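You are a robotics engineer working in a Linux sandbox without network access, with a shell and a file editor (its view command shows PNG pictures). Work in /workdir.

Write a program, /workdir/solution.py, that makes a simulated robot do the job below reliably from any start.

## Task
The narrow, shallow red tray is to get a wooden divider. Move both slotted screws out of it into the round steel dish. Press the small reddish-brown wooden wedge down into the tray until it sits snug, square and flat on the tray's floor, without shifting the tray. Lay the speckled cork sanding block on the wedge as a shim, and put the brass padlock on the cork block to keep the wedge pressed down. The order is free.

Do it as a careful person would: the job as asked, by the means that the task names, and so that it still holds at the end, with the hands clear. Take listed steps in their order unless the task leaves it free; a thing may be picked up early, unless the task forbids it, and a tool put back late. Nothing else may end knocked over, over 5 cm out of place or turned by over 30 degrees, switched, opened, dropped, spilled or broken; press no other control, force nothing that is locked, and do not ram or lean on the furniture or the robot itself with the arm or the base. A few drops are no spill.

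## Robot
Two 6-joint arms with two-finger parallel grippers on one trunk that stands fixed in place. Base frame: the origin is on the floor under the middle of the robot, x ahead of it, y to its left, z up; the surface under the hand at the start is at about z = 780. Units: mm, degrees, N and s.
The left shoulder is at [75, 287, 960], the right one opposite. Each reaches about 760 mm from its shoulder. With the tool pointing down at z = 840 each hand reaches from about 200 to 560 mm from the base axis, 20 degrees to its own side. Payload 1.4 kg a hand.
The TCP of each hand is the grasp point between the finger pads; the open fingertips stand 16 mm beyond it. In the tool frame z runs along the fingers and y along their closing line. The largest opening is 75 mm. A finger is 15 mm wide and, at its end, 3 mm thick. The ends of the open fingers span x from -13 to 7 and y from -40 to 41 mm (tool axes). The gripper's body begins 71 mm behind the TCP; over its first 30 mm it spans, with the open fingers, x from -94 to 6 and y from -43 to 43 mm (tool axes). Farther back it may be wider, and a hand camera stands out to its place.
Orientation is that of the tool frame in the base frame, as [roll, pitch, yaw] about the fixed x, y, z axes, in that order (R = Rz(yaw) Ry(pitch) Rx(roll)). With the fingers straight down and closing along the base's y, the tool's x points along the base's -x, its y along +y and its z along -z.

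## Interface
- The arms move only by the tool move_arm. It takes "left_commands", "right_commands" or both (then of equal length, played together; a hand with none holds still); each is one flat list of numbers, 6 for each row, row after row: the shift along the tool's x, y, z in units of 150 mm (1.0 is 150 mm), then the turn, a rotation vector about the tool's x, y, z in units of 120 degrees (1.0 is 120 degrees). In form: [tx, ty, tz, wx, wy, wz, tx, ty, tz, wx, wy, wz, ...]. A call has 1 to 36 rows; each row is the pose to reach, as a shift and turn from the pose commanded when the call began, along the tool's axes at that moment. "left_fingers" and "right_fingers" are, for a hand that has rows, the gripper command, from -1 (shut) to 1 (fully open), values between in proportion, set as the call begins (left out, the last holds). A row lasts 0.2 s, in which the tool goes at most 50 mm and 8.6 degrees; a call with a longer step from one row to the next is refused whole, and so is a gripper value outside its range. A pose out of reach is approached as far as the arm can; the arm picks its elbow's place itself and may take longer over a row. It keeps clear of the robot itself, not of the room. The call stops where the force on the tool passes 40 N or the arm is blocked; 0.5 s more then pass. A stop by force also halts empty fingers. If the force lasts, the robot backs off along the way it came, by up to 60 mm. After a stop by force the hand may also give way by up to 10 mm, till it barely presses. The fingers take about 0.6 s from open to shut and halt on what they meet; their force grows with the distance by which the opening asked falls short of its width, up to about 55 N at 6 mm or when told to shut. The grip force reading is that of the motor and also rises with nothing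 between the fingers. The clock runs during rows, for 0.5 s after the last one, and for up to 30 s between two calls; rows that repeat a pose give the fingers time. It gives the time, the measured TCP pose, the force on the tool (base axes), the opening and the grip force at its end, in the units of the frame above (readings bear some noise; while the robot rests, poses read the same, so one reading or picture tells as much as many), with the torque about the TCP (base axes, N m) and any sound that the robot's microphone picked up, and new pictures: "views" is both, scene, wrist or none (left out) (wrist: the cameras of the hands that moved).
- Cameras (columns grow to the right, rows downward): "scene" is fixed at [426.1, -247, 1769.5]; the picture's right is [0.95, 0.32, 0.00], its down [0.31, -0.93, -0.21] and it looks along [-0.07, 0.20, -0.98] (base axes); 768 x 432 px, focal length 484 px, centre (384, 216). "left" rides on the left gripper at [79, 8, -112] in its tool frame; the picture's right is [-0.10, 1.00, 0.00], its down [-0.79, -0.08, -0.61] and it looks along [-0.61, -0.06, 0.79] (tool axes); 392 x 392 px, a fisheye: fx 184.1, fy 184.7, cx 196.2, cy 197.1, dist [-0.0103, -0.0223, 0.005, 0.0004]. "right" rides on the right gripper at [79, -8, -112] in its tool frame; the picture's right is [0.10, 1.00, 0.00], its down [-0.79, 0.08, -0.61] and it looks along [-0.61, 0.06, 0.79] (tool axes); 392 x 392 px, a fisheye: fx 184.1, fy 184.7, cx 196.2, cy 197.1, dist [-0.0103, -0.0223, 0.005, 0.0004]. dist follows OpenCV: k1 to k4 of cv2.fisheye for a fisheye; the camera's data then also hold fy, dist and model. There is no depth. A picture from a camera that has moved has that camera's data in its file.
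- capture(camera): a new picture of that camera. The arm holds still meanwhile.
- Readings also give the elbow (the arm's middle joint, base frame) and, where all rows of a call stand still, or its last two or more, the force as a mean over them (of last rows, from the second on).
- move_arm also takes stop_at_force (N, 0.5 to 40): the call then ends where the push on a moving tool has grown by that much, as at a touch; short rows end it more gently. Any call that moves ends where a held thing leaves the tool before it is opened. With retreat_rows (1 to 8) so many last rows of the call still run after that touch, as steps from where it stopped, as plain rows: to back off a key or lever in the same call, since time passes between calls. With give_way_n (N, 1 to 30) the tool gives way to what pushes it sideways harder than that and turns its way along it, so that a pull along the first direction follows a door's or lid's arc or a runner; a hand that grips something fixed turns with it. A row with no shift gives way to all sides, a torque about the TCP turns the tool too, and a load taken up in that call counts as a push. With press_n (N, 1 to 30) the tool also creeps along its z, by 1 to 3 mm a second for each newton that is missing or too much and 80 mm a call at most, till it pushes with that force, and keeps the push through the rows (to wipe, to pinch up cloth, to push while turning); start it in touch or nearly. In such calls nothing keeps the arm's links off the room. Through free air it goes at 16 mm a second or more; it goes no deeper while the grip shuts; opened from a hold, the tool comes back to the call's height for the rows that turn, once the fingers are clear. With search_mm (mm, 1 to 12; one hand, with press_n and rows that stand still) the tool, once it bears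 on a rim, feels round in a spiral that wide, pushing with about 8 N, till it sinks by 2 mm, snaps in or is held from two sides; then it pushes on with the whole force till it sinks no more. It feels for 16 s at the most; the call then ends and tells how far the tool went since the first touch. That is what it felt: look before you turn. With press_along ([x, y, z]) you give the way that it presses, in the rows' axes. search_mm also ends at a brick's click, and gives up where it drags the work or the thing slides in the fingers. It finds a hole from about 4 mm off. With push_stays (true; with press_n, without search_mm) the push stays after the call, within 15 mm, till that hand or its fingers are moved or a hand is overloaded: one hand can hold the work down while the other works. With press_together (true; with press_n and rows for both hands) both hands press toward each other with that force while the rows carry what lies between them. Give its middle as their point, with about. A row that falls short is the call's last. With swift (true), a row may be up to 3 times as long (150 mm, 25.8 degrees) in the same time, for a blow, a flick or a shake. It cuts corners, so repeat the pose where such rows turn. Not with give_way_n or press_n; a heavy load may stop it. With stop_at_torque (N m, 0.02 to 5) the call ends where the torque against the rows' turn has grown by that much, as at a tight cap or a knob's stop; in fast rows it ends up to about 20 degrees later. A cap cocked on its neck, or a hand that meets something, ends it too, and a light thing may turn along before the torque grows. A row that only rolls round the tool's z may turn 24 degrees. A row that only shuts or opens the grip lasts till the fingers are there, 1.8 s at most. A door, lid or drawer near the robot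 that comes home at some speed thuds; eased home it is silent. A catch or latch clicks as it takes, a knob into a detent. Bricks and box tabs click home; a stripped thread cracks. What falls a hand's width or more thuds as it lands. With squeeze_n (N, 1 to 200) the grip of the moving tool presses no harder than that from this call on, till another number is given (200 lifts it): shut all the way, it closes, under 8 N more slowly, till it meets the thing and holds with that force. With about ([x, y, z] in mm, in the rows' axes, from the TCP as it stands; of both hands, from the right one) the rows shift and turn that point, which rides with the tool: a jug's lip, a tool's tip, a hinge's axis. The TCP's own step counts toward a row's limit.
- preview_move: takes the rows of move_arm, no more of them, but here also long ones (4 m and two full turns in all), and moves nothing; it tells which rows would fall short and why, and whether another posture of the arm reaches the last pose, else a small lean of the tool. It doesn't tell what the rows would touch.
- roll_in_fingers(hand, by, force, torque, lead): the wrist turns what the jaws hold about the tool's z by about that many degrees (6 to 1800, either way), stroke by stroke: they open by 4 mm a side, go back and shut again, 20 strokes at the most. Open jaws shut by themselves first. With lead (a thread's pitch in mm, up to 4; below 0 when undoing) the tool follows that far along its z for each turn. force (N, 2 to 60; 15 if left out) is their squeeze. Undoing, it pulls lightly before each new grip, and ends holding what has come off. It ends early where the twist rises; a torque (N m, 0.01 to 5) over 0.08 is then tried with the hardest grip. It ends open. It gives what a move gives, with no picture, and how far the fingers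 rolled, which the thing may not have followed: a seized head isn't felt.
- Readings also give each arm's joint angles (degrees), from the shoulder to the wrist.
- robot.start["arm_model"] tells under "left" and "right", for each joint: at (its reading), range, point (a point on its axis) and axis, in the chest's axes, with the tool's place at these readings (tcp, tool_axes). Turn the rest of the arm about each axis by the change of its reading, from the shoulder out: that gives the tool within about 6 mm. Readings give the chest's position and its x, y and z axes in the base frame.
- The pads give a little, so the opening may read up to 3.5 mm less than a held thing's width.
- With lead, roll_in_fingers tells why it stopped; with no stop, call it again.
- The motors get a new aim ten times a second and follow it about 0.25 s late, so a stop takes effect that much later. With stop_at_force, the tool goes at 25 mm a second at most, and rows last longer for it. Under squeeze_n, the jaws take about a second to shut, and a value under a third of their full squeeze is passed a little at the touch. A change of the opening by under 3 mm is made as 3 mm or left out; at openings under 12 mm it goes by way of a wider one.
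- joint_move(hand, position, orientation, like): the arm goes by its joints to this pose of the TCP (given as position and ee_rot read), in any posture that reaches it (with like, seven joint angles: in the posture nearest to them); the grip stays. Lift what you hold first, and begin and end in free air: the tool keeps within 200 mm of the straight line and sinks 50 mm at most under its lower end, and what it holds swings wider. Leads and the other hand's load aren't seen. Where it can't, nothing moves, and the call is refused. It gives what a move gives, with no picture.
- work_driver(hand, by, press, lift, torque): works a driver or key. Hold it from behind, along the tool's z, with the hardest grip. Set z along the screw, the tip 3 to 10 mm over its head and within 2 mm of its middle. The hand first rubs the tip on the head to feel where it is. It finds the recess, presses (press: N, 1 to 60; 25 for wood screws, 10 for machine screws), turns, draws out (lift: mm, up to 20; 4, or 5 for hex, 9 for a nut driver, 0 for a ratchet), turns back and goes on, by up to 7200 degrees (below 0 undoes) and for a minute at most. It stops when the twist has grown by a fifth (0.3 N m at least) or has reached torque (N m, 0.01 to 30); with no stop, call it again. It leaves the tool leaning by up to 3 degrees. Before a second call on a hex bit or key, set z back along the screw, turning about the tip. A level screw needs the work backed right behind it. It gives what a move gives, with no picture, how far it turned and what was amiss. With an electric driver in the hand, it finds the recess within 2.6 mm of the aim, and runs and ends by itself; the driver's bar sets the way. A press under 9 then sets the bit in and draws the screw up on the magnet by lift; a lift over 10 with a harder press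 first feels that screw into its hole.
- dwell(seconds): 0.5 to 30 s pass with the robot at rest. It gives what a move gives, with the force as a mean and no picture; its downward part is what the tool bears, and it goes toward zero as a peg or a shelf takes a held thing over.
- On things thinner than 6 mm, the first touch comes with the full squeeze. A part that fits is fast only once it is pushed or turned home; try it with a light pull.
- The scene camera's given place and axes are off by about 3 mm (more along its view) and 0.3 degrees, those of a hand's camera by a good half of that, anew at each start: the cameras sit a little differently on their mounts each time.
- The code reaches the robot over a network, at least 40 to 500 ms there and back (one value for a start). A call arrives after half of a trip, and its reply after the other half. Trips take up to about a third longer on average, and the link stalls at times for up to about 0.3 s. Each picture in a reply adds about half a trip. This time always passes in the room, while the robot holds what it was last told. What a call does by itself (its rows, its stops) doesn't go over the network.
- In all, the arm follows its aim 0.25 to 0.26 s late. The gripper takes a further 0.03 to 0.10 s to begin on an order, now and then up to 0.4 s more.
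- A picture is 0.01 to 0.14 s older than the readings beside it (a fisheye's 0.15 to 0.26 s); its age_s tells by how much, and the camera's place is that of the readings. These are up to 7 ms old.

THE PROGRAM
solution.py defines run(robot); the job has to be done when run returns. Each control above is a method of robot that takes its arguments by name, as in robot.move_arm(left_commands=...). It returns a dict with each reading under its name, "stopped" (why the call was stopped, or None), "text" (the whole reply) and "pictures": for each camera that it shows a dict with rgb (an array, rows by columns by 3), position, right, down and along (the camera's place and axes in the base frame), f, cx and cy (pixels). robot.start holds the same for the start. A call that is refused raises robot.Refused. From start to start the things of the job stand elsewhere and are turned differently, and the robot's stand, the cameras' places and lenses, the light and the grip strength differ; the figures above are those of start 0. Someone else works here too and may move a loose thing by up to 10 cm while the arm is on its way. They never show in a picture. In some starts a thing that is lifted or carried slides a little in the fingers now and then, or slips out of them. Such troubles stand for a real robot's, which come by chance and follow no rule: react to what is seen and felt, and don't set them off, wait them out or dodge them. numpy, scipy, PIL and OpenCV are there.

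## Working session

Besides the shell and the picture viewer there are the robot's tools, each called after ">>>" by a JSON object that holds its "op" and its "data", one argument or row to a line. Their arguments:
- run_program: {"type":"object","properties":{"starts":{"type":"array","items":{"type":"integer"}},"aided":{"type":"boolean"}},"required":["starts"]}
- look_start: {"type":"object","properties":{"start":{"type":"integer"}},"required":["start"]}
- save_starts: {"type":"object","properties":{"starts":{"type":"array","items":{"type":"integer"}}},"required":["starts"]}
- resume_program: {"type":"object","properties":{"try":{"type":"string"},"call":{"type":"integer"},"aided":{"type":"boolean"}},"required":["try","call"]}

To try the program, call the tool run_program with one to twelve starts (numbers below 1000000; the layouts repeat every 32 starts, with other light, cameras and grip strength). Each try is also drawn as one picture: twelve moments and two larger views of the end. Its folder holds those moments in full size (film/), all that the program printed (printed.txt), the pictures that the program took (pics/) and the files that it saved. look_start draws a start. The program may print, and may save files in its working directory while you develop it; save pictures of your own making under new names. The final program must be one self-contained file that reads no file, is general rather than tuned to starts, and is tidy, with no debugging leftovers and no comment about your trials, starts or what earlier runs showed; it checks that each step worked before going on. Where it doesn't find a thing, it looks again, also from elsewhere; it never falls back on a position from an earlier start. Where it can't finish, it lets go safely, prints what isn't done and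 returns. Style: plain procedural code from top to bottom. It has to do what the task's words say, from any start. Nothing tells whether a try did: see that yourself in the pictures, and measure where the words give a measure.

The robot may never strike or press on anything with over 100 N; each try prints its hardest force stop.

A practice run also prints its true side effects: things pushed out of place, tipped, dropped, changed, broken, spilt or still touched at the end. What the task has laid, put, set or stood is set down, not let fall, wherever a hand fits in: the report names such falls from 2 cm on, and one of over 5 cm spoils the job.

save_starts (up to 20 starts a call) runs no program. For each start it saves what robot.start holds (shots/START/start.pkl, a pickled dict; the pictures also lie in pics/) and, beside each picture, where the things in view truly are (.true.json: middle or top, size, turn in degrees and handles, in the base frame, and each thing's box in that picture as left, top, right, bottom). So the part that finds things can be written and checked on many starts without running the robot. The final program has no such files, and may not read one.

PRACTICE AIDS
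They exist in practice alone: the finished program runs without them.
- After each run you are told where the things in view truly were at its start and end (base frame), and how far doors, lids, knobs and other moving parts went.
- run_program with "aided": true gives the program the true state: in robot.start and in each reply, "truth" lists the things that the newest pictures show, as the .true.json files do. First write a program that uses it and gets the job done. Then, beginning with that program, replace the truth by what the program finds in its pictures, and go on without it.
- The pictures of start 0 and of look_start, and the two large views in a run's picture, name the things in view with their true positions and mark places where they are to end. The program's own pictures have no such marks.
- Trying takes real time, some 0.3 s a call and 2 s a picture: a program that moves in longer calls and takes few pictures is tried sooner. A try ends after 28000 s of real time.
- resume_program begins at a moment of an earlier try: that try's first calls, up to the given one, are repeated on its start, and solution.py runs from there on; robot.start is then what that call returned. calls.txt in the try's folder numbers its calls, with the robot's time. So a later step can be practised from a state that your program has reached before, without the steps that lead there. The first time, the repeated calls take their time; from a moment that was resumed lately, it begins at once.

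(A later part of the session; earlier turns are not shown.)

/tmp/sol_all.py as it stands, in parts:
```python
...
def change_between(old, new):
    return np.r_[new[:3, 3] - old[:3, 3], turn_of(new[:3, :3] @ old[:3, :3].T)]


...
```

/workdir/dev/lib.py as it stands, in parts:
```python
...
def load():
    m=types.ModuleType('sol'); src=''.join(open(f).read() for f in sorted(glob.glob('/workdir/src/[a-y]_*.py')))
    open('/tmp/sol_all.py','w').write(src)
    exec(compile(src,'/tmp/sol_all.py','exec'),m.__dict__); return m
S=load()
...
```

```bash
cd /workdir/dev; cat > t_pos.py <<'E'
from lib import *
import collections
run=sys.argv[1]; D=collections.defaultdict(list)
for f in sorted(glob.glob(f'../runs/{run}_*/log.pkl')):
    st,L=pickle.load(open(f,'rb')); k=0
    for e in L:
        m=S.change_between(e['goal'],e['read']); k=k+1 if e['tag']=='fix2' else 0
        D[(e['q'][2]>40,e['tag']+(str(k) if k else ''))].append(m)
        if e['r']['stopped']: print('STOP',f,e['tag'],e['r']['stopped'])
        if len(sys.argv)>2 and f.split('_start')[1].split('/')[0]==sys.argv[2] and e['hand']=='right' and 'q0' in e: print(f"{e['tag']:6s}",np.round(m,1),'want',np.round(e['q1']-e['q0'],1),'got',np.round(e['q']-e['q0'],1),'lag',np.round(e['lag'],1),round(e['q'][2]))
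for k in sorted(D): x=np.array(D[k]); print(k,len(x),'mean',np.round(x.mean(0),1),'sd',np.round(x.std(0),1),'max',np.round(abs(x).max(0),1))
E
python t_pos.py 007 1
```

```text
go     [ 0.3  1.4  2.2 -0.2 -0.2 -0.1] want [-16.6   5.1  14.5 -19.2   0.4 -21.6] got [-16.3   4.9  14.2 -18.9   0.6 -21.2] lag [-0.4  0.7  0.4 -0.3  0.1 -0.4] 88
down1  [ 0.2 -0.6 -1.4  0.1  0.  -0.2] want [-0.3  2.1  4.  -5.9 -0.2 -0.4] got [-0.5  2.2  4.2 -6.2 -0.3 -0.4] lag [-0.2  0.6  0.3 -0.1 -0.2 -0.3] 92
fix1   [-1.3 -1.4 -1.4 -0.   0.2 -0.2] want [ 0.2  0.1 -0.5  0.4  0.1  0. ] got [ 0.   0.1 -0.1  0.2  0.1 -0. ] lag [ 0.5  0.6 -0.6  0.3  0.3  0. ] 92
down2  [ 0.5 -1.   1.2 -0.   0.1 -0.2] want [ 0.2  1.2  1.3 -2.8  0.   0. ] got [ 0.   1.3  1.  -2.4  0.   0. ] lag [ 0.5  0.6  0.3 -0.3 -0.  -0. ] 93
fix2   [-0.4 -0.   0.1 -0.  -0.  -0.1] want [ 0.2 -0.   0.3 -0.4  0.   0. ] got [ 0.2 -0.1  0.4 -0.4  0.   0.1] lag [ 0.3  0.1  0.3 -0.2 -0.  -0.1] 94
fix2   [-0.1 -0.  -1.7 -0.   0.3  0.1] want [ 0.   0.1 -0.1  0.  -0.  -0.1] got [ 0.   0.5 -0.2 -0.  -0.  -0.2] lag [-0.1  0.5 -0.5  0.   0.  -0.2] 93
fix2   [-1.  -0.1 -1.  -0.   0.2 -0.1] want [ 0.  -0.4  0.1  0.   0.   0.1] got [ 0.  -0.3  0.3 -0.   0.   0.3] lag [ 0.1 -0.7  0.2 -0.1 -0.   0.2] 94
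up     [-1.8 -0.4 -0.7 -0.   0.1  0. ] want [ 0.  -2.9 -5.9  8.6  0.  -0.1] got [ 0.  -3.2 -5.4  8.5  0.  -0.1] lag [-0.  -0.6 -0.4  0.2 -0.   0.1] 88
go     [-0.3 -0.6  1.6  0.   0.1  0.3] want [ -4.5  17.1 -26.1   4.1   1.3   7.4] got [ -4.6  17.1 -26.4   4.5   1.3   7.1] lag [-0.3  0.8 -0.3  0.1  0.3  0.5] 62
down1  [-0.5  0.4 -1.6  0.1  0.3 -0.1] want [ 0.   0.1  6.2 -6.4  0.   0.3] got [ 0.   0.3  6.2 -6.4 -0.1  0.4] lag [ 0.1  0.6  0.2 -0.3  0.1  0.2] 68
fix1   [-1.  -1.1 -2.  -0.3  0.3 -0.2] want [ 0.3  0.5 -1.3  0.5  0.2  0.2] got [ 0.3  0.7 -1.1  0.5  0.4  0.3] lag [ 0.4  0.6 -0.4  0.2  0.1  0.2] 67
down2  [-0.2  0.   1.2  0.1  0.2 -0.1] want [ 0.1  0.6  1.8 -2.8 -0.2 -0.1] got [ 0.   0.6  1.5 -2.3 -0.4 -0. ] lag [-0.   0.8  0.3 -0.4 -0.2 -0.3] 69
fix2   [-1.6 -1.4 -1.6 -0.3  0.2 -0.1] want [ 0.1 -0.   0.3 -0.5  0.1 -0.1] got [ 0.  -0.1  0.8 -0.6  0.4 -0.1] lag [ 0.  -0.1  0.2 -0.3  0.1 -0.2] 69
fix2   [-1.3 -0.1 -0.4  0.1  0.2 -0.1] want [ 0.1  0.  -0.5  0.1 -0.2  0. ] got [ 0.  -0.1 -0.2  0.1 -0.4  0.1] lag [-0.   0.1 -0.6  0.2 -0.2 -0.1] 69
fix2   [ 0.1 -1.  -0.2 -0.2 -0.1 -0.1] want [ 0.1  0.1 -0.3  0.   0.1 -0. ] got [ 0.   0.  -0.2 -0.1  0.4  0. ] lag [ 0.   0.8 -0.4  0.1  0.1 -0. ] 69
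up     [-1.2  0.  -1.   0.2  0.1  0. ] want [ 0.1 -1.9 -6.2  8.2 -0.1 -0. ] got [ 0.  -2.  -5.7  7.8 -0.3 -0.1] lag [-0.  -0.8 -0.4  0.2 -0.1  0. ] 63
go     [ 2.8 -0.1 -2.3 -0.1 -0.1 -0.1] want [ 11.5   7.9 -13.4  -4.6   0.7  -8.6] got [ 11.4   8.5 -13.9  -4.8   0.8  -8.5] lag [ 0.4  0.6 -0.2 -0.   0.2 -0.3] 49
down1  [-1.9  0.  -2.   0.1  0.4  0.1] want [ 0.1  0.1  5.3 -5.3 -0.1  0. ] got [ 0.1  0.1  5.6 -5.3 -0.4 -0. ] lag [ 0.3  0.6  0.2 -0.3 -0.1 -0. ] 55
fix1   [ 0.5 -0.8  0.5 -0.   0.2 -0. ] want [ 0.1  0.2 -0.7  0.2  0.3  0.2] got [ 0.   0.4 -1.3  0.7  0.3  0.1] lag [ 0.4  0.8 -0.3  0.1  0.3  0.4] 54
down2  [ 0.1 -0.8  0.1 -0.   0.1 -0. ] want [ 0.1  0.3  2.7 -3.3  0.1  0.1] got [ 0.   0.4  2.6 -3.1  0.   0. ] lag [ 0.4  0.8  0.3 -0.3 -0.   0.3] 56
fix2   [-0.3 -0.3 -0.5 -0.   0.1 -0.1] want [ 0.1 -0.   0.1 -0.2  0.   0.1] got [ 0.1 -0.   0.2 -0.1  0.   0.2] lag [ 0.3  0.   0.2 -0.2 -0.   0.2] 57
fix2   [-0.5 -0.4 -0.5 -0.   0.1  0.1] want [ 0.  -0.  -0.1 -0.  -0.  -0.1] got [ 0.  -0.   0.1 -0.  -0.1 -0.3] lag [-0.   0.  -0.5  0.   0.  -0.2] 57
fix2   [-0.5 -0.1 -0.4  0.1  0.1 -0.1] want [ 0.   0.  -0.2  0.   0.1  0.2] got [ 0.   0.  -0.   0.  -0.   0.3] lag [ 0.  -0.  -0.4 -0.   0.   0.2] 57
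up     [-1.3 -0.6 -1.1 -0.   0.2  0.1] want [ 0.  -1.2 -7.1  8.3  0.1 -0.1] got [ 0.  -1.4 -6.6  8.1  0.  -0.3] lag [-0.1 -0.8 -0.4  0.2  0.3 -0.1] 50
go     [-2.1 -1.9  1.3  0.   0.  -0.2] want [-8.3  2.8 -3.6 -8.7  4.7  7.3] got [-8.4  2.1 -2.6 -9.   4.7  7.3] lag [-0.2  1.  -0.4 -0.3  0.3  0.2] 47
down1  [ 0.4 -0.2  0.8 -0.  -0.  -0. ] want [ 0.   1.5  3.6 -5.1 -0.1 -0.1] got [ 0.   1.6  3.3 -4.9 -0.1 -0.1] lag [ 0.   0.8  0.3 -0.3  0.1 -0.2] 51
fix1   [ 1.4 -0.5  1.6  0.1 -0.1 -0.1] want [ 0.2 -0.2  0.5 -0.3  0.1  0.2] got [ 0.1  0.  -0.2  0.1  0.   0.2] lag [ 0.4 -1.   0.9 -0.6  0.3  0.2] 51
down2  [ 1.  -0.2  0.7  0.1  0.1 -0. ] want [ 0.1  0.4  2.8 -3.1  0.  -0.1] got [ 0.   0.7  2.1 -2.6 -0.1 -0.1] lag [ 0.4  0.8  0.3 -0.3  0.1  0.1] 53
fix2   [ 1.   0.2  0.  -0.2 -0.1 -0.1] want [ 0.1 -0.3  0.7 -0.5  0.1  0. ] got [ 0.2 -0.1  0.3 -0.4  0.4  0. ] lag [ 0.3 -0.9  0.4 -0.2  0.1  0. ] 53
fix2   [-2.4  0.9 -1.3  0.2  0.2  0.2] want [-0.1 -0.2  0.4 -0.1 -0.2 -0. ] got [ 0.  -0.6  1.3 -0.5 -0.5 -0.1] lag [-0.4 -0.8  0.2 -0.3 -0.1  0. ] 54
fix2   [ 0.9  0.1  1.3 -0.2 -0.2 -0. ] want [-0.1  0.4 -0.9  0.4  0.3  0. ] got [ 0.   0.4 -1.2  0.5  0.5  0. ] lag [-0.3  0.9 -0.2  0.2  0.1  0. ] 53
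up     [-1.1  1.   0.2  0.2 -0.   0.2] want [-0.1 -1.2 -6.7  8.2 -0.2 -0. ] got [ 0.  -1.5 -6.2  7.9 -0.4 -0.1] lag [-0.4 -0.8 -0.3  0.2 -0.1  0.1] 47
go     [-0.1 -1.8 -4.4 -0.   0.6 -0.1] want [  2.3   0.7   2.  -12.5 -14.9 -26.5] got [  2.1   1.3   1.8 -12.4 -15.  -26.6] lag [ 0.4  0.5  0.1 -0.3 -0.2 -0.3] 49
down1  [-0.6  1.2 -1.5 -0.1  0.4 -0. ] want [-0.2 -0.5  6.1 -6.1 -0.1 -0.3] got [-0.  -0.2  5.6 -5.6 -0.  -0.1] lag [-0.5 -1.   0.3 -0.3 -0.3 -0.5] 54
fix1   [ 2.4 -1.6  0.1  0.2 -0.5 -0.3] want [ 0.3  0.8 -1.5  0.3  0.2  0.2] got [ 0.1  0.8 -1.3 -0.4  0.2  0.3] lag [ 0.6  0.8 -0.2  0.5  0.3  0.2] 53
down2  [ 1.3 -1.5 -0.9  0.1  0.  -0.2] want [ 0.2  0.7  1.8 -2.  -0.  -0.1] got [ 0.   1.   1.4 -1.9 -0.1 -0.1] lag [ 0.5  0.7  0.3 -0.2  0.1 -0.3] 54
fix2   [ 0.5 -0.5 -0.4  0.1  0.  -0.2] want [ 0.2 -0.3  0.3 -0.   0.1 -0. ] got [ 0.1 -0.2  0.2 -0.   0.1  0.1] lag [ 0.4 -0.9  0.4  0.   0.3 -0.1] 55
fix2   [-3.   0.1 -1.  -0.2  0.4 -0.1] want [ 0.1 -0.1  0.1  0.  -0.  -0.2] got [ 0.2 -0.4  0.6  0.2  0.2 -0.1] lag [ 0.2 -0.8  0.3 -0.5 -0.2 -0.3] 55
fix2   [ 0.3  1.  -0.8 -0.1 -0.1  0. ] want [-0.1  0.3 -0.5 -0.2 -0.2 -0.1] got [ 0.   0.4 -0.6 -0.4 -0.  -0.1] lag [-0.5  0.8 -0.3 -0.2 -0.5 -0.3] 55
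up     [ 0.   1.2  0.9  0.  -0.   0.2] want [-0.1 -1.8 -6.1  8.3 -0.2  0. ] got [-0.  -1.7 -6.5  8.6 -0.2 -0. ] lag [-0.4 -0.8 -0.3  0.2 -0.2 -0. ] 48
go     [-1.4 -0.9 -1.5 -0.2  0.4  0.2] want [ 2.3  3.5 -2.8 -8.4 13.9 18.3] got [ 2.3  3.5 -2.6 -8.2 13.8 18.1] lag [ 0.3  0.8 -0.4 -0.4  0.3  0.4] 45
down1  [-2.6  1.4 -2.3 -0.2  0.5  0.1] want [-0.2  2.5  1.3 -4.2 -0.1  0. ] got [ 0.   2.5  1.6 -4.   0.   0.1] lag [-0.5  0.7  0.1 -0.4 -0.4 -0.1] 47
fix1   [-1.1  0.1 -4.2 -0.3  0.7 -0. ] want [-0.1 -1.4  2.2 -1.4 -0.   0.1] got [ 0.  -0.8  1.7 -0.8  0.1  0.1] lag [-0.4 -1.1  0.1 -0.4 -0.1  0.3] 49
down2  [ 0.2  0.6 -0.9 -0.  -0.2  0.1] want [-0.1  0.2  2.3 -3.2 -0.2  0. ] got [ 0.   0.2  2.6 -3.7 -0.1 -0. ] lag [-0.4  0.8  0.4 -0.1 -0.4  0. ] 51
fix2   [-1.   0.5 -0.4 -0.1  0.1  0.2] want [-0.1  0.  -0.3  0.5 -0.1  0. ] got [ 0.  -0.1 -0.1  0.5 -0.1 -0. ] lag [-0.4  0.1 -0.5  0.2 -0.3  0. ] 51
fix2   [ 1.2  0.8  2.1 -0.  -0.3  0. ] want [-0.1  0.1 -0.2  0.   0.   0.1] got [ 0.   0.1 -0.6  0.1  0.1  0.1] lag [-0.4  1.  -0.3  0.1 -0.1  0.3] 51
fix2   [-0.4  0.5 -2.6 -0.1 -0.   0. ] want [-0.1 -0.   0.4 -0.1 -0.1  0. ] got [ 0.   0.1  0.8 -0.6 -0.   0. ] lag [-0.4 -0.2  0.3 -0.1 -0.4 -0. ] 52
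up     [-0.7  0.7 -1.4  0.1  0.1  0.1] want [-0.1 -1.8 -6.5  8.  -0.1  0.1] got [-0.  -1.8 -6.2  7.8 -0.2  0.1] lag [-0.3 -0.9 -0.3  0.2 -0.2  0.2] 45
go     [-2.3  1.   0.3  0.1 -0.1  0.2] want [ -7.7   8.1 -15.5   8.2   5.8   6.5] got [ -7.6   7.  -13.4   7.1   5.7   6.5] lag [-0.4  1.  -0.3  0.2  0.3  0.3] 32
down1  [ 1.1 -0.3  4.2  0.1 -0.  -0.1] want [ 0.1  0.9  4.2 -5.   0.2  0.2] got [ 0.1  1.2  2.7 -3.7  0.2  0.3] lag [ 0.4  1.1  0.4 -0.4  0.3  0.2] 35
fix1   [ 0.7  2.3  5.1  0.1 -0.  -0. ] want [-0.3 -0.3  1.5 -1.3 -0.2 -0.4] got [-0.1 -0.  -0.2  0.2 -0.1 -0.2] lag [-0.5 -1.1  2.  -1.6 -0.4 -0.5] 35
down2  [-0.7  1.7 -2.7 -0.   0.3  0.2] want [-0.2  0.2  4.  -4.2 -0.1 -0.2] got [-0.1  0.5  3.9 -4.1 -0.2 -0.3] lag [-0.5  0.7  0.2 -0.3 -0.2 -0.2] 38
fix2   [-1.1 -0.3 -2.  -0.3  0.3 -0. ] want [-0.2 -0.3  0.1 -0.1  0.1  0.1] got [-0.1 -0.1  0.1  0.1  0.3 -0. ] lag [-0.3 -1.   0.3 -0.4  0.1  0.1] 39
fix2   [ 1.1  1.1  3.7  0.1 -0.3  0.2] want [-0.1 -0.1 -0.  -0.2 -0.3  0.1] got [-0.  -0.3 -0.4 -0.  -0.4 -0. ] lag [-0.4 -0.9  0.6 -0.5 -0.2  0.4] 38
fix2   [ 1.5  0.6  1.7 -0.  -0.2  0. ] want [-0.   0.1  0.4 -0.2  0.2  0.1] got [ 0.   0.4 -0.4  0.1  0.2  0.1] lag [ 0.   0.9  0.4 -0.1  0.2  0.3] 38
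up     [ 1.8  0.7  4.6  0.  -0.5  0.2] want [-0.  -0.9 -7.1  8.2 -0.2 -0.1] got [ 0.  -0.9 -8.   8.5 -0.3 -0.2] lag [-0.  -0.6 -0.1  0.3 -0.3 -0.2] 30
go     [-3.3 -1.6 -0.4 -0.1  0.  -0.1] want [  3.  -17.6  24.1  25.2  -8.    4.1] got [  2.9 -18.5  25.7  24.5  -7.9   4.1] lag [ 0.4 -0.7  0.2  0.2 -0.4  0.3] 56
down1  [ 1.7  1.6 -1.1  0.2 -0.   0.2] want [ 0.1  0.7  4.7 -5.4 -0.1  0. ] got [ 0.2  1.2  4.1 -5.4 -0.3 -0. ] lag [ 0.1  0.7  0.4 -0.1 -0.1 -0. ] 60
fix1   [ 0.1  1.5 -0.4 -0.1  0.   0.2] want [-0.3  0.2 -0.6  0.4  0.2 -0.1] got [-0.   0.3 -0.7  0.5  0.3 -0.1] lag [-0.5  0.7 -0.3  0.2  0.2 -0.2] 59
down2  [ 0.1  1.7  0.6 -0.  -0.2 -0.1] want [-0.2  0.5  2.3 -2.8 -0.1  0. ] got [ 0.   0.4  2.3 -2.9  0.   0.3] lag [-0.5  0.8  0.3 -0.2 -0.4 -0.3] 61
fix2   [-1.9  1.1 -1.4 -0.2  0.3  0.1] want [-0.2  0.1 -0.1  0.1 -0.1 -0.3] got [ 0.   0.2  0.2  0.2  0.  -0.1] lag [-0.5  0.7 -0.2  0.2 -0.4 -0.4] 61
fix2   [-1.2  1.4  0.1 -0.1  0.2  0.1] want [-0.2 -0.  -0.2 -0.1 -0.1 -0.1] got [ 0.  -0.  -0.3  0.2 -0.1 -0. ] lag [-0.5  0.1 -0.3 -0.2 -0.3 -0.4] 61
fix2   [-1.1  1.5  0.1 -0.1  0.2  0.1] want [-0.2 -0.   0.  -0.3 -0.1 -0.1] got [ 0.  0. -0.  0. -0. -0.] lag [-0.5 -0.   0.  -0.5  0.  -0.4] 61
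up     [-0.2  1.5 -0.6 -0.1  0.1  0.1] want [-0.2 -1.6 -6.5  8.  -0.1 -0.1] got [ 0.  -1.4 -6.7  8.1  0.   0.1] lag [-0.5 -0.8 -0.3  0.2 -0.4 -0.4] 54
go     [-0.1  1.4 -1.  -0.3 -0.3  0.2] want [-45.4 -45.7  38.8   8.   -8.3 -49. ] got [-45.1 -46.3  39.5   7.4  -8.2 -49. ] lag [-0.4 -0.3  0.3  0.4 -0.3 -0.2] 94
(np.False_, 'down1') 5 mean [-0.2 -0.1  1.4 -0.   0.1  0.1] sd [1.4 0.3 3.3 0.1 0.3 0.1] max [1.8 0.4 6.3 0.2 0.4 0.2]
(np.False_, 'down2') 4 mean [-0.4  0.2 -0.   0.  -0.   0. ] sd [0.4 1.  1.8 0.1 0.2 0.2] max [0.7 1.7 2.7 0.1 0.3 0.2]
(np.False_, 'fix1') 6 mean [ 0.  -0.   0.8  0.  -0.1 -0. ] sd [0.9 2.1 2.7 0.1 0.4 0.1] max [1.4 3.  5.1 0.2 0.8 0.3]
(np.False_, 'fix21') 3 mean [-0.1  0.2 -2.7 -0.1  0.3  0. ] sd [1.2 0.8 0.5 0.1 0.  0.1] max [1.5 1.3 3.1 0.3 0.3 0.1]
(np.False_, 'fix22') 4 mean [-0.1 -0.   0.9  0.  -0.1  0.1] sd [0.8 0.7 1.8 0.1 0.2 0.2] max [1.1 1.1 3.7 0.2 0.3 0.2]
(np.False_, 'fix23') 5 mean [ 0.5 -0.2  1.2 -0.1 -0.   0. ] sd [1.5 0.6 2.2 0.  0.2 0.1] max [2.7 0.9 5.1 0.1 0.4 0.2]
(np.False_, 'go') 6 mean [-0.2  1.   0.4  0.   0.  -0. ] sd [1.4 0.6 2.  0.1 0.3 0.2] max [2.3 1.7 2.9 0.2 0.4 0.2]
(np.False_, 'still') 5 mean [ 0.2 -0.1  0.1 -0.  -0.1 -0.1] sd [0.3 0.4 0.2 0.1 0.1 0.1] max [0.7 0.6 0.3 0.2 0.2 0.2]
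(np.False_, 'up') 6 mean [ 0.2 -0.   1.3  0.  -0.3  0. ] sd [0.9 0.5 2.3 0.  0.2 0.1] max [1.8 0.8 4.6 0.1 0.5 0.2]
(np.True_, 'down1') 43 mean [-0.4  0.2 -0.2 -0.   0.1 -0. ] sd [1.1 0.8 1.2 0.1 0.2 0.2] max [2.6 1.6 2.7 0.3 0.7 0.3]
(np.True_, 'down2') 44 mean [ 0.   0.   0.  -0.   0.1 -0. ] sd [1.  0.8 1.4 0.1 0.2 0.1] max [2.7 1.7 3.8 0.3 0.7 0.4]
(np.True_, 'fix1') 42 mean [-0.5 -0.3 -1.1 -0.   0.2 -0. ] sd [1.  1.  1.1 0.1 0.2 0.2] max [2.8 2.5 4.2 0.3 0.7 0.3]
(np.True_, 'fix21') 45 mean [-0.3  0.1 -0.6 -0.   0.1  0. ] sd [0.9 0.7 1.5 0.1 0.2 0.1] max [2.6 1.8 4.2 0.3 0.5 0.3]
(np.True_, 'fix22') 44 mean [-0.5  0.1 -0.6  0.   0.1  0. ] sd [1.2 0.6 1.6 0.1 0.2 0.1] max [3.7 1.4 5.8 0.3 0.5 0.4]
(np.True_, 'fix23') 43 mean [-0.1  0.  -0.1 -0.   0.   0. ] sd [1.  0.5 1.5 0.1 0.2 0.1] max [2.4 1.5 5.7 0.3 0.6 0.3]
(np.True_, 'go') 48 mean [-0.2 -0.1 -0.2 -0.   0.1  0.1] sd [1.4 1.1 1.6 0.2 0.3 0.2] max [4.5 2.9 4.4 0.4 0.7 0.4]
(np.True_, 'still') 43 mean [ 0.1  0.   0.1  0.  -0.   0. ] sd [0.6 0.4 0.7 0.1 0.1 0.1] max [1.7 1.1 3.1 0.3 0.5 0.4]
(np.True_, 'up') 42 mean [-0.3  0.2 -0.5  0.  -0.   0. ] sd [0.9 0.6 1.4 0.1 0.2 0.1] max [2.  1.5 5.1 0.2 0.5 0.3]
```

```bash
cd /workdir; ls; ls src dev runs; wc -l src/*; cat src/a_geom.py
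```

```text
__pycache__
dev
pics
runs
shots
solution.py
src
start0
dev:
build.sh
common.py
err.pkl
kin.py
lib.py
t_cmd.py
t_crop.py
t_err.py
t_fing.py
t_fric.py
t_fric2.py
t_hand.py
t_k.py
t_lag.py
t_m2.py
t_model.py
t_model2.py
t_mount.py
t_over.py
t_pos.py
t_scene.py
t_show.py
t_spk.py
x_fric.py
x_pos.py

runs:
003_start24
004_start0
005_start1
005_start12
005_start20
005_start24
005_start3
005_start30
006_start1
006_start12
006_start20
006_start30
007_start1
007_start12
007_start30

src:
a_geom.py
b_see.py
c_arm.py
d_hand.py
  120 src/a_geom.py
  322 src/b_see.py
  114 src/c_arm.py
   49 src/d_hand.py
  605 total
import cv2
import numpy as np
from scipy.spatial.transform import Rotation

# Units are mm and degrees. A pose is a 4 x 4 matrix in the base frame.
BENCH = 780.0
UP = np.array([0.0, 0.0, 1.0])


# ---------------------------------------------------------------- geometry

def turn(vector):
    return Rotation.from_rotvec(vector, degrees=True).as_matrix()


def turn_of(matrix):
    return Rotation.from_matrix(matrix).as_rotvec(degrees=True)


def pose(position=(0, 0, 0), yaw=0.0, axes=None):
    result = np.eye(4)
    result[:3, :3] = turn(UP * yaw) if axes is None else axes
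    result[:3, 3] = position
    return result


def yaw_of(frame):
    return np.degrees(np.arctan2(frame[1, 0] - frame[0, 1], frame[0, 0] + frame[1, 1]))


def wrap(angle, period=360.0):
    return (angle + period / 2) % period - period / 2


def carry(frame, points):
    return np.asarray(points, float) @ frame[:3, :3].T + frame[:3, 3]


def nudged(frame, change):
    """The pose shifted by change[:3] and turned about its own origin by change[3:]."""
    return pose(frame[:3, 3] + change[:3], axes=turn(change[3:]) @ frame[:3, :3])


def change_between(old, new):
    return np.r_[new[:3, 3] - old[:3, 3], turn_of(new[:3, :3] @ old[:3, :3].T)]


def unit(vectors):
    return vectors / np.maximum(np.linalg.norm(vectors, axis=-1, keepdims=True), 1e-9)


# ---------------------------------------------------------------- shapes of the things

def rectangle(length, width, x=0.0, y=0.0):
    return np.array([[-1, -1], [1, -1], [1, 1], [-1, 1]]) * [length / 2, width / 2] + [x, y]


def circle(radius, count=24):
    angles = np.arange(count) * 2 * np.pi / count
    return radius * np.c_[np.cos(angles), np.sin(angles)]


def level(outline, z):
    return np.c_[outline, np.full(len(outline), float(z))]


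def solid(outline, low, high):
    """A convex prism as the half spaces normal . point <= offset."""
    along = unit(np.roll(outline, -1, 0) - outline)
    sides = np.c_[along[:, 1], -along[:, 0], np.zeros(len(outline))]
    return np.vstack([sides, UP, -UP]), np.r_[(sides[:, :2] * outline).sum(1), high, -low]


def edge_pieces(start, end, face, other_face, crease, step, trim=1.0):
    """An edge cut in pieces: middle, half length, both faces' normals, and whether it shows inside the outline."""
    length = np.linalg.norm(end - start)
    count = max(1, int(round((length - 2 * trim) / step)))
    half = (end - start) / length * (length - 2 * trim) / count / 2
    first = start + (end - start) / length * trim
    return [np.r_[first + half * (2 * i + 1), half, face, other_face, crease] for i in range(count)]


def prism(outline, height, step, rounding=0.0, creases=False, blur=0.7):
    """A shape with upright sides. Blur is by how many pixels a piece of its edges may be misjudged."""
    sides, trim = solid(outline, 0, 0)[0][:-2], 1 + rounding
    top, foot = level(outline, height / 2), level(outline, -height / 2)
    edges = []
    for i in range(len(outline)):
        j = (i + 1) % len(outline)
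        edges += edge_pieces(top[i], top[j], sides[i], UP, creases, step, trim)
        edges += edge_pieces(foot[i], foot[j], sides[i], -UP, creases, step, trim)
        edges += edge_pieces(foot[j], top[j], sides[i], sides[j], creases, step, trim)
    return {"outline": outline, "height": height, "edges": np.array(edges), "corners": np.vstack([top, foot]),
            "solids": [solid(outline, -height / 2, height / 2)], "rounding": rounding, "blur": blur}


def make_shapes():
    tray = prism(rectangle(130, 70), 12, 8, rounding=1.0)
    tray["solids"] = [solid(rectangle(130, 70), -6, -2)]
    for wall in (rectangle(130, 3, 0, 33.5), rectangle(130, 3, 0, -33.5),
                 rectangle(3, 70, 63.5, 0), rectangle(3, 70, -63.5, 0)):
        tray["solids"].append(solid(wall, -6, 6))

    dish = prism(circle(55), 20, 14)
    rim = dish["edges"][dish["edges"][:, 11] > 0.5]
    rim[:, 6:9], rim[:, 9:12] = UP + 0.01 * rim[:, 6:9], 0.01 * rim[:, 6:9] - UP
    dish.update(edges=rim, corners=level(circle(55), 10))

    wedge = prism(np.array([[-29, -22.5], [21, -11.5], [29, 17.5], [-17, 22.5]]), 18, 6, creases=True)

    cork = prism(rectangle(110, 62), 30, 11, rounding=4.0, blur=1.3)

    padlock = prism(rectangle(40, 35), 15, 6, rounding=2.5, blur=0.9)
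    bow = np.radians(np.arange(0, 181, 30))
    padlock["shackle"] = level(np.vstack([[[12, 21], [12, 26], [-12, 21], [-12, 26]],
                                          np.c_[12 * np.cos(bow), 30 + 12 * np.sin(bow)]]), 0)
    return {"tray": tray, "dish": dish, "wedge": wedge, "cork": cork, "padlock": padlock}


SHAPES = make_shapes()
```

```bash
cd /workdir; cat src/b_see.py
```

```text
# ---------------------------------------------------------------- pictures

FINE = (3, 2, 2, 1.5, 1.5)
COARSE = (12, 9, 7, 5, 5, 4) + FINE


def project(view, points):
    """Pixels of points given in the base frame."""
    frame = view["pose"]
    x, y, z = np.moveaxis((np.asarray(points, float) - frame[:3, 3]) @ frame[:3, :3], -1, 0)
    if view["dist"] is None:
        scale = 1 / np.maximum(z, 1e-3)
    else:
        radius = np.hypot(x, y) + 1e-9
        angle = np.arctan2(radius, z)
        scale = angle * np.polyval(np.r_[view["dist"][::-1], 1], np.minimum(angle, 1.6) ** 2) / radius
    return np.stack([x * scale, y * scale], -1) * view["focal"] + view["centre"]


def rays(view, pixels):
    """Directions in the base frame along which pixels look."""
    flat = (np.asarray(pixels, float) - view["centre"]) / view["focal"]
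    if view["dist"] is None:
        local = np.concatenate([flat, np.ones(flat.shape[:-1] + (1,))], -1)
    else:
        radius = np.linalg.norm(flat, axis=-1, keepdims=True)
        angle = radius
        for _ in range(6):
            angle = radius / np.polyval(np.r_[view["dist"][::-1], 1], np.minimum(angle, 1.6) ** 2)
        local = np.concatenate([unit(flat) * np.sin(angle), np.cos(angle)], -1)
    return unit(local @ view["pose"][:3, :3].T)


def on_plane(view, pixels, z):
    origin, ways = view["pose"][:3, 3], rays(view, pixels)
    return origin + ways * ((z - origin[2]) / np.minimum(ways[..., 2:], -1e-3))


def sample(image, pixels):
    flat = np.clip(pixels, -10, 5000).astype(np.float32).reshape(-1, pixels.shape[-2], 2)
    values = cv2.remap(image, flat, None, cv2.INTER_LINEAR)
    return values.reshape(pixels.shape[:-1] + image.shape[2:])


def ramp(values, zero, one):
    return np.clip((values - zero) / (one - zero), 0, 1)


def bench_grid(step, z=BENCH):
    x, y = np.meshgrid(np.arange(150, 800, step), np.arange(-560, 560, step))
    return np.stack([x, y, np.full(x.shape, z)], -1).astype(float)


def speckle_of(rgb):
    """How much the brightness varies in all directions at once. Wood grain and edges vary in one only."""
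    down, right = np.gradient(cv2.GaussianBlur(np.log(rgb.mean(-1) + 20), (0, 0), 0.7))
    limit = np.minimum(1, 0.05 / (np.hypot(down, right) + 1e-6)) ** 2
    a, b, c = [cv2.GaussianBlur(part * limit, (0, 0), 1.6) for part in (right * right, right * down, down * down)]
    return np.sqrt(np.maximum((a + c) / 2 - np.hypot((a - c) / 2, b), 0))


def lens_of(picture, frame=None):
    if frame is None:
        frame = pose(picture["position"], axes=np.array([picture[k] for k in ("right", "down", "along")]).T)
    return {"pose": frame, "dist": None if picture.get("dist") is None else np.asarray(picture["dist"], float),
            "focal": np.array([picture["f"], picture.get("fy", picture["f"])], float),
            "centre": np.array([picture["cx"], picture["cy"]], float) - 0.5}


def make_view(picture, frame=None, covered=None):
    """A picture with its colours taken relative to the bench's wood, and a map of likeness for each material."""
    view = lens_of(picture, frame)
    rgb = view["rgb"] = np.asarray(picture["rgb"], np.float32)
    rows, columns = np.indices(rgb.shape[:2])
    free = np.ones(rgb.shape[:2], bool)
    if view["dist"] is not None:
        free = np.hypot(columns - view["centre"][0], rows - view["centre"][1]) < min(rgb.shape[:2]) / 2 - 5
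    if covered is not None:
        free &= ~covered
    view["free"] = free.astype(np.float32)

    smooth = cv2.GaussianBlur(rgb, (0, 0), 0.8)
    logs = np.log(smooth + 8)
    red, yellow = logs[..., 0] - logs[..., 1], logs[..., 1] - logs[..., 2]
    spots = on_plane(view, np.stack([columns, rows], -1), BENCH)
    wood = free & (abs(spots[..., 0] - 550) < 350) & (abs(spots[..., 1]) < 500)
    wood &= (red > 0.06) & (red < 0.32) & (yellow > 0.1) & (yellow < 0.42) & (smooth[..., 0] > 50)
    bench = np.median(smooth[wood], 0) if wood.sum() > 200 else np.array([170.0, 140.0, 108.0])

    light = logs.mean(-1) - np.log(bench + 8).mean()
    red, yellow = red - np.log((bench[0] + 8) / (bench[1] + 8)), yellow - np.log((bench[1] + 8) / (bench[2] + 8))
    rose, rich = red - 0.6 * yellow, yellow + 0.6 * red
    plain = (wood & (abs(rose) < 0.035) & (abs(rich) < 0.1)).astype(np.float32)
    share = cv2.blur(plain, (81, 81)) + 0.05
    rose, rich = [(tint - cv2.blur(tint * plain, (81, 81)) / share).astype(np.float32) for tint in (rose, rich)]
    speckle = speckle_of(rgb)
    speckle = ramp(speckle - 1.3 * np.median(speckle[plain > 0] if plain.any() else 0.006), 0.005, 0.012)
    lit = ramp(light, -1.4, -0.9)
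    steel = ramp(rich, -0.12, -0.24) * ramp(abs(rose), 0.2, 0.1) * ramp(rich, -0.65, -0.5)
    view["like"] = {
        "tray": ramp(rose, 0.3, 0.55) * lit,
        "dish": steel * lit,
        "wedge": ramp(rose, 0.02, 0.05) * ramp(rose, 0.4, 0.25) * ramp(rich, -0.14, -0.06) * lit,
        "cork": np.maximum(ramp(rich, 0.04, 0.12), speckle * ramp(rich, -0.1, -0.03)) * ramp(rose, 0.3, 0.2) * lit,
        "padlock": np.maximum(ramp(rose, -0.035, -0.075) * ramp(rich, -0.3, -0.2) * lit,
                              ramp(smooth[..., :2].min(-1), 225, 245)),
        "shackle": steel}
    mix = np.array([[1 / 3, 1 / 3, 1 / 3], [4, -6.4, 2.4], [1.2, 0.8, -2]])
    view["colour"] = (cv2.GaussianBlur(rgb, (0, 0), 0.6) / bench @ mix.T).astype(np.float32)
    return view


def hidden(points, eye, name, things):
    """Which of the points have another thing between them and the eye."""
    blocked = np.zeros(len(points), bool)
    for other, frame in things.items():
        if other == name:
            continue
        inverse = np.linalg.inv(frame)
        start = carry(inverse, eye)
        ways = carry(inverse, points) - start
        for normals, offsets in SHAPES[other]["solids"]:
            slope, room = ways @ normals.T, offsets + 1.0 - normals @ start
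            at = room / np.where(abs(slope) < 1e-9, 1e-9, slope)
            enter = np.where(slope < 0, at, 0).max(1)
            leave = np.where(slope >= 0, at, 1).min(1)
            blocked |= (enter < leave) & (enter < 0.99)
    return blocked


def seen_edges(view, name, frame, things):
    """The pieces of a thing's edges that the view shows: places, pixels, half lengths, outward normals,
    and which of them are on its outline."""
    shape, eye = SHAPES[name], view["pose"][:3, 3]
    edges = shape["edges"]
    towards = carry(np.linalg.inv(frame), eye) - edges[:, :3]
    faces = edges[:, 6:9] + edges[:, 9:12]
    first, second = (towards * edges[:, 6:9]).sum(1) > 0, (towards * edges[:, 9:12]).sum(1) > 0
    outward = unit(np.cross(edges[:, 3:6], towards))
    outward *= np.where((outward * faces).sum(1) < 0, -1, 1)[:, None]
    middles = edges[:, :3] + shape["rounding"] * (outward - faces)
    points = carry(frame, middles)
    pixels = project(view, points)
    half = project(view, carry(frame, middles + edges[:, 3:6])) - pixels
    normal = unit(half[:, ::-1] * [1, -1])
    normal *= np.where(((project(view, carry(frame, middles + outward)) - pixels) * normal).sum(1) < 0, -1, 1)[:, None]
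    keep = ((first ^ second) | (first & second & (edges[:, 12] > 0))) & (np.linalg.norm(half, axis=1) > 0.15)
    keep[keep] = ~hidden(points[keep], eye, name, things)
    return points[keep], pixels[keep], half[keep], normal[keep], (first ^ second)[keep]


def profiles(view, image, pixels, half, normal, offsets):
    """The image's values across each piece of edge, and where the view is free there."""
    along = np.array([-0.8, -0.4, 0, 0.4, 0.8])
    spots = (pixels[:, None, None] + half[:, None, None] * along[:, None, None]
             + normal[:, None, None] * offsets[:, None])
    return sample(image, spots).mean(1), sample(view["free"], spots).min(1) > 0.99


def region_offsets(view, name, pixels, half, normal, reach):
    """How far along its normal the thing's material ends at each piece, with a weight."""
    offsets = np.arange(-reach - 4, reach + 4.1)
    like, free = profiles(view, view["like"][name], pixels, half, normal, offsets)
    sums, seen = np.cumsum(like, 1), np.cumsum(free, 1)
    step = (2 * sums[:, 4:-4] - sums[:, :-8] - sums[:, 8:]) / 4 * (seen[:, 8:] - seen[:, :-8] == 8)
    best = (step * np.exp(-0.5 * (offsets[4:-4] / reach) ** 2)).argmax(1)
    return offsets[4:-4][best] + 0.5, ramp(step[np.arange(len(best)), best], 0.15, 0.6), free.mean(1) > 0.5


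def edge_offsets(view, pixels, half, normal, reach):
    """How far along its normal the colour steps at each piece, with a weight that is zero where no edge is seen."""
    offsets = np.arange(-reach - 1.25, reach + 1.3, 0.25)
    colour, free = profiles(view, view["colour"], pixels, half, normal, offsets)
    offsets, strength, free = offsets[3:-3], np.linalg.norm(colour[:, 6:] - colour[:, :-6], axis=-1), free.all(1)
    peak = np.zeros(strength.shape, bool)
    peak[:, 1:-1] = (strength[:, 1:-1] >= strength[:, :-2]) & (strength[:, 1:-1] > strength[:, 2:])
    merit = peak * np.sqrt(strength) * np.exp(-0.5 * (offsets / reach) ** 2)
    best, rows = np.clip(merit.argmax(1), 1, len(offsets) - 2), np.arange(len(pixels))
    before, top, after = strength[rows, best - 1], strength[rows, best], strength[rows, best + 1]
    fine = np.clip(0.5 * (before - after) / np.minimum(before - 2 * top + after, -1e-6), -1, 1)
    return offsets[best] + 0.25 * fine, ramp(top, 0.04, 0.2) * (merit.max(1) > 0) * free, free


def pixel_slopes(view, points, normal):
    """Pixels that a point moves along its normal for each mm along x, y and z."""
    moved = project(view, points[:, None] + 0.1 * np.eye(3)) - project(view, points)[:, None]
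    return (moved * normal[:, None]).sum(-1) / 0.1


def fit(view, things, names, doubt, pivot=None, held=None, shifts=None, reaches=FINE):
    """Moves the camera about pivot, and the named things, until their edges lie on the picture's.

    Doubt is the covariance of these changes, six for the camera and six for each thing. The held thing moves with
    the camera. Shifts are pixels by which things are already known to be off. Gives the new view and things, the
    changes with the doubt that remains, and for each thing the share of its visible edges that were met and how
    many these are.
    """
    firmness = np.linalg.inv(doubt + 1e-6 * np.eye(len(doubt)))
    anchor = pose(view["pose"][:3, 3] if pivot is None else pivot)
    change = np.zeros(len(doubt))
    now, placed, met = dict(view), dict(things), {name: (0.0, 0) for name in names}
    targets = {n: project(view, carry(things[n], SHAPES[n]["corners"].mean(0))) + s for n, s in (shifts or {}).items()}
    for reach in [None] * 2 * bool(targets) + list(reaches):
        known, pull = firmness.copy(), -firmness @ change
        for index, name in enumerate(names):
            if reach is None:
                if name not in targets:
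                    continue
                points, normal = carry(placed[name], [SHAPES[name]["corners"].mean(0)] * 2), np.eye(2)
                miss, weight = targets[name] - project(now, points[0]), np.full(2, 0.3)
            else:
                points, pixels, half, normal, outline = seen_edges(now, name, placed[name], placed)
                if not len(points):
                    continue
                if reach > 4:
                    miss, weight, free = region_offsets(now, name, pixels, half, normal, reach)
                    weight = weight * outline / 2 ** 2
                else:
                    miss, weight, free = edge_offsets(now, pixels, half, normal, reach)
                    met[name] = (float(((abs(miss) < 1) * np.sqrt(weight)).sum() / max(free.sum(), 1)), int(free.sum()))
                    weight = weight / SHAPES[name]["blur"] ** 2
                weight = weight * np.minimum(np.linalg.norm(half, axis=1) / 2, 1) / (1 + (miss / (0.5 * reach)) ** 2) ** 2
            slope = pixel_slopes(now, points, normal)
            rows = np.zeros((len(points), len(change)))
            rows[:, 6 * index + 6:6 * index + 12] = np.c_[slope, np.radians(np.cross(points - placed[name][:3, 3], slope))]
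            if name != held:
                rows[:, :6] = -np.c_[slope, np.radians(np.cross(points - anchor[:3, 3] - change[:3], slope))]
            known += (rows.T * weight) @ rows
            pull += (rows.T * weight) @ miss
        change += np.linalg.solve(known, pull)
        motion = nudged(anchor, change[:6]) @ np.linalg.inv(anchor)
        now["pose"] = motion @ view["pose"]
        for index, name in enumerate(names):
            placed[name] = nudged(things[name], change[6 * index + 6:6 * index + 12])
            if name == held:
                placed[name] = motion @ placed[name]
    return {"view": now, "things": placed, "change": change, "doubt": np.linalg.inv(known), "met": met}


def spread(*deviations):
    return np.diag(np.concatenate(deviations) ** 2.0)


def likeness(view, name, frame, things, shifts):
    """How well the thing fits the picture, from 0 to about 1, at each of these shifts in pixels."""
    points, pixels, half, normal, outline = seen_edges(view, name, frame, things)
    if outline.sum() < 4:
        return np.zeros(len(shifts))

    def mean_at(image, spots, least):
        spots = spots + shifts[:, None]
        free = sample(view["free"], spots)
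        return (sample(image, spots) * free).sum(1) / np.maximum(free.sum(1), least * spots.shape[1])

    shape = SHAPES[name]
    top = level(shape["outline"][::max(1, len(shape["outline"]) // 8)], shape["height"] / 2)
    face = carry(frame, np.vstack([top * [k, k, 1] for k in (0.25, 0.6)] + [(top + np.roll(top, 1, 0)) * [0.35, 0.35, 0.5]]))
    face = face[~hidden(face, view["pose"][:3, 3], name, things)]
    like = view["like"][name]
    within = mean_at(like, np.vstack([(pixels - 1.5 * normal)[outline], project(view, face)]), 0.5)
    around = mean_at(like, (pixels + 2.5 * normal)[outline], 0.5)
    spots = pixels + shifts[:, None]
    step = np.linalg.norm(sample(view["colour"], spots + normal) - sample(view["colour"], spots - normal), axis=-1)
    free = sample(view["free"], spots)
    edges = (ramp(step, 0.04, 0.25) * free).sum(1) / np.maximum(free.sum(1), 0.5 * len(pixels))
    score = 0.6 * (within - around) + 0.4 * edges
    if name == "padlock":
        score = 0.75 * score + 0.25 * mean_at(view["like"]["shackle"], project(view, carry(frame, shape["shackle"])), 0.5)
    return score


def pixel_grid(reach, step=1.0):
    line = np.arange(-round(reach / step), round(reach / step) + 1) * step
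    return np.stack(np.meshgrid(line, line), -1).reshape(-1, 2)


def best_shift(view, name, frame, things, reach):
    shifts = pixel_grid(reach, max(1.0, reach / 12))
    scores = likeness(view, name, frame, things, shifts)
    shifts = shifts[scores.argmax()] + pixel_grid(2, 0.5)
    scores = likeness(view, name, frame, things, shifts)
    return scores.max(), shifts[scores.argmax()]


def blobs(view, name, z, near, radius, count):
    """Places on the plane z where a patch of the thing's colour and size stands out."""
    grid = bench_grid(3, z)
    pixels = project(view, grid)
    like = sample(view["like"][name] * view["free"], pixels)
    size = np.sqrt(cv2.contourArea(SHAPES[name]["outline"].astype(np.float32))) / 3
    score = cv2.GaussianBlur(like, (0, 0), 0.3 * size) - cv2.GaussianBlur(like, (0, 0), 0.8 * size)
    if near is not None:
        score[np.linalg.norm(grid[..., :2] - near[:2], axis=-1) > radius] = 0
    peaks = (score == cv2.dilate(score, np.ones((int(size), int(size))))) & (score > 0.08)
    return grid[peaks][np.argsort(-score[peaks])[:count]]


FLAT = np.array([1, 1, 0, 0, 0, 1.0])
YAW_RANGE = {"tray": 180, "dish": 1, "wedge": 360, "cork": 180, "padlock": 360}


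def search(view, name, things, near=None, radius=0.0, floor=BENCH):
    """The best pose for a thing lying flat on the plane floor anywhere in the view, and its likeness."""
    z = floor + SHAPES[name]["height"] / 2
    trials = []
    for spot in blobs(view, name, z, near, radius, 5):
        middle = project(view, spot)
        scale = view["focal"][0] / np.linalg.norm(spot - view["pose"][:3, 3])
        reach = scale * (9 if name in ("wedge", "padlock") else 18)
        shifts = pixel_grid(reach, max(1.0, reach / 6))
        for yaw in range(0, YAW_RANGE[name], 10):
            scores = likeness(view, name, pose(spot, yaw), things, shifts)
            trials.append((scores.max(), pose(on_plane(view, middle + shifts[scores.argmax()], z), yaw)))
    best = (0.0, None)
    for _, frame in sorted(trials, key=lambda trial: -trial[0])[:6]:
        frame = fit(view, {**things, name: frame}, [name], spread(np.zeros(6), 10 * FLAT), reaches=(5, 5) + FINE)["things"][name]
        score = likeness(view, name, frame, things, np.zeros((1, 2)))[0]
        if score > best[0]:
            best = (score, frame)
    return best
```

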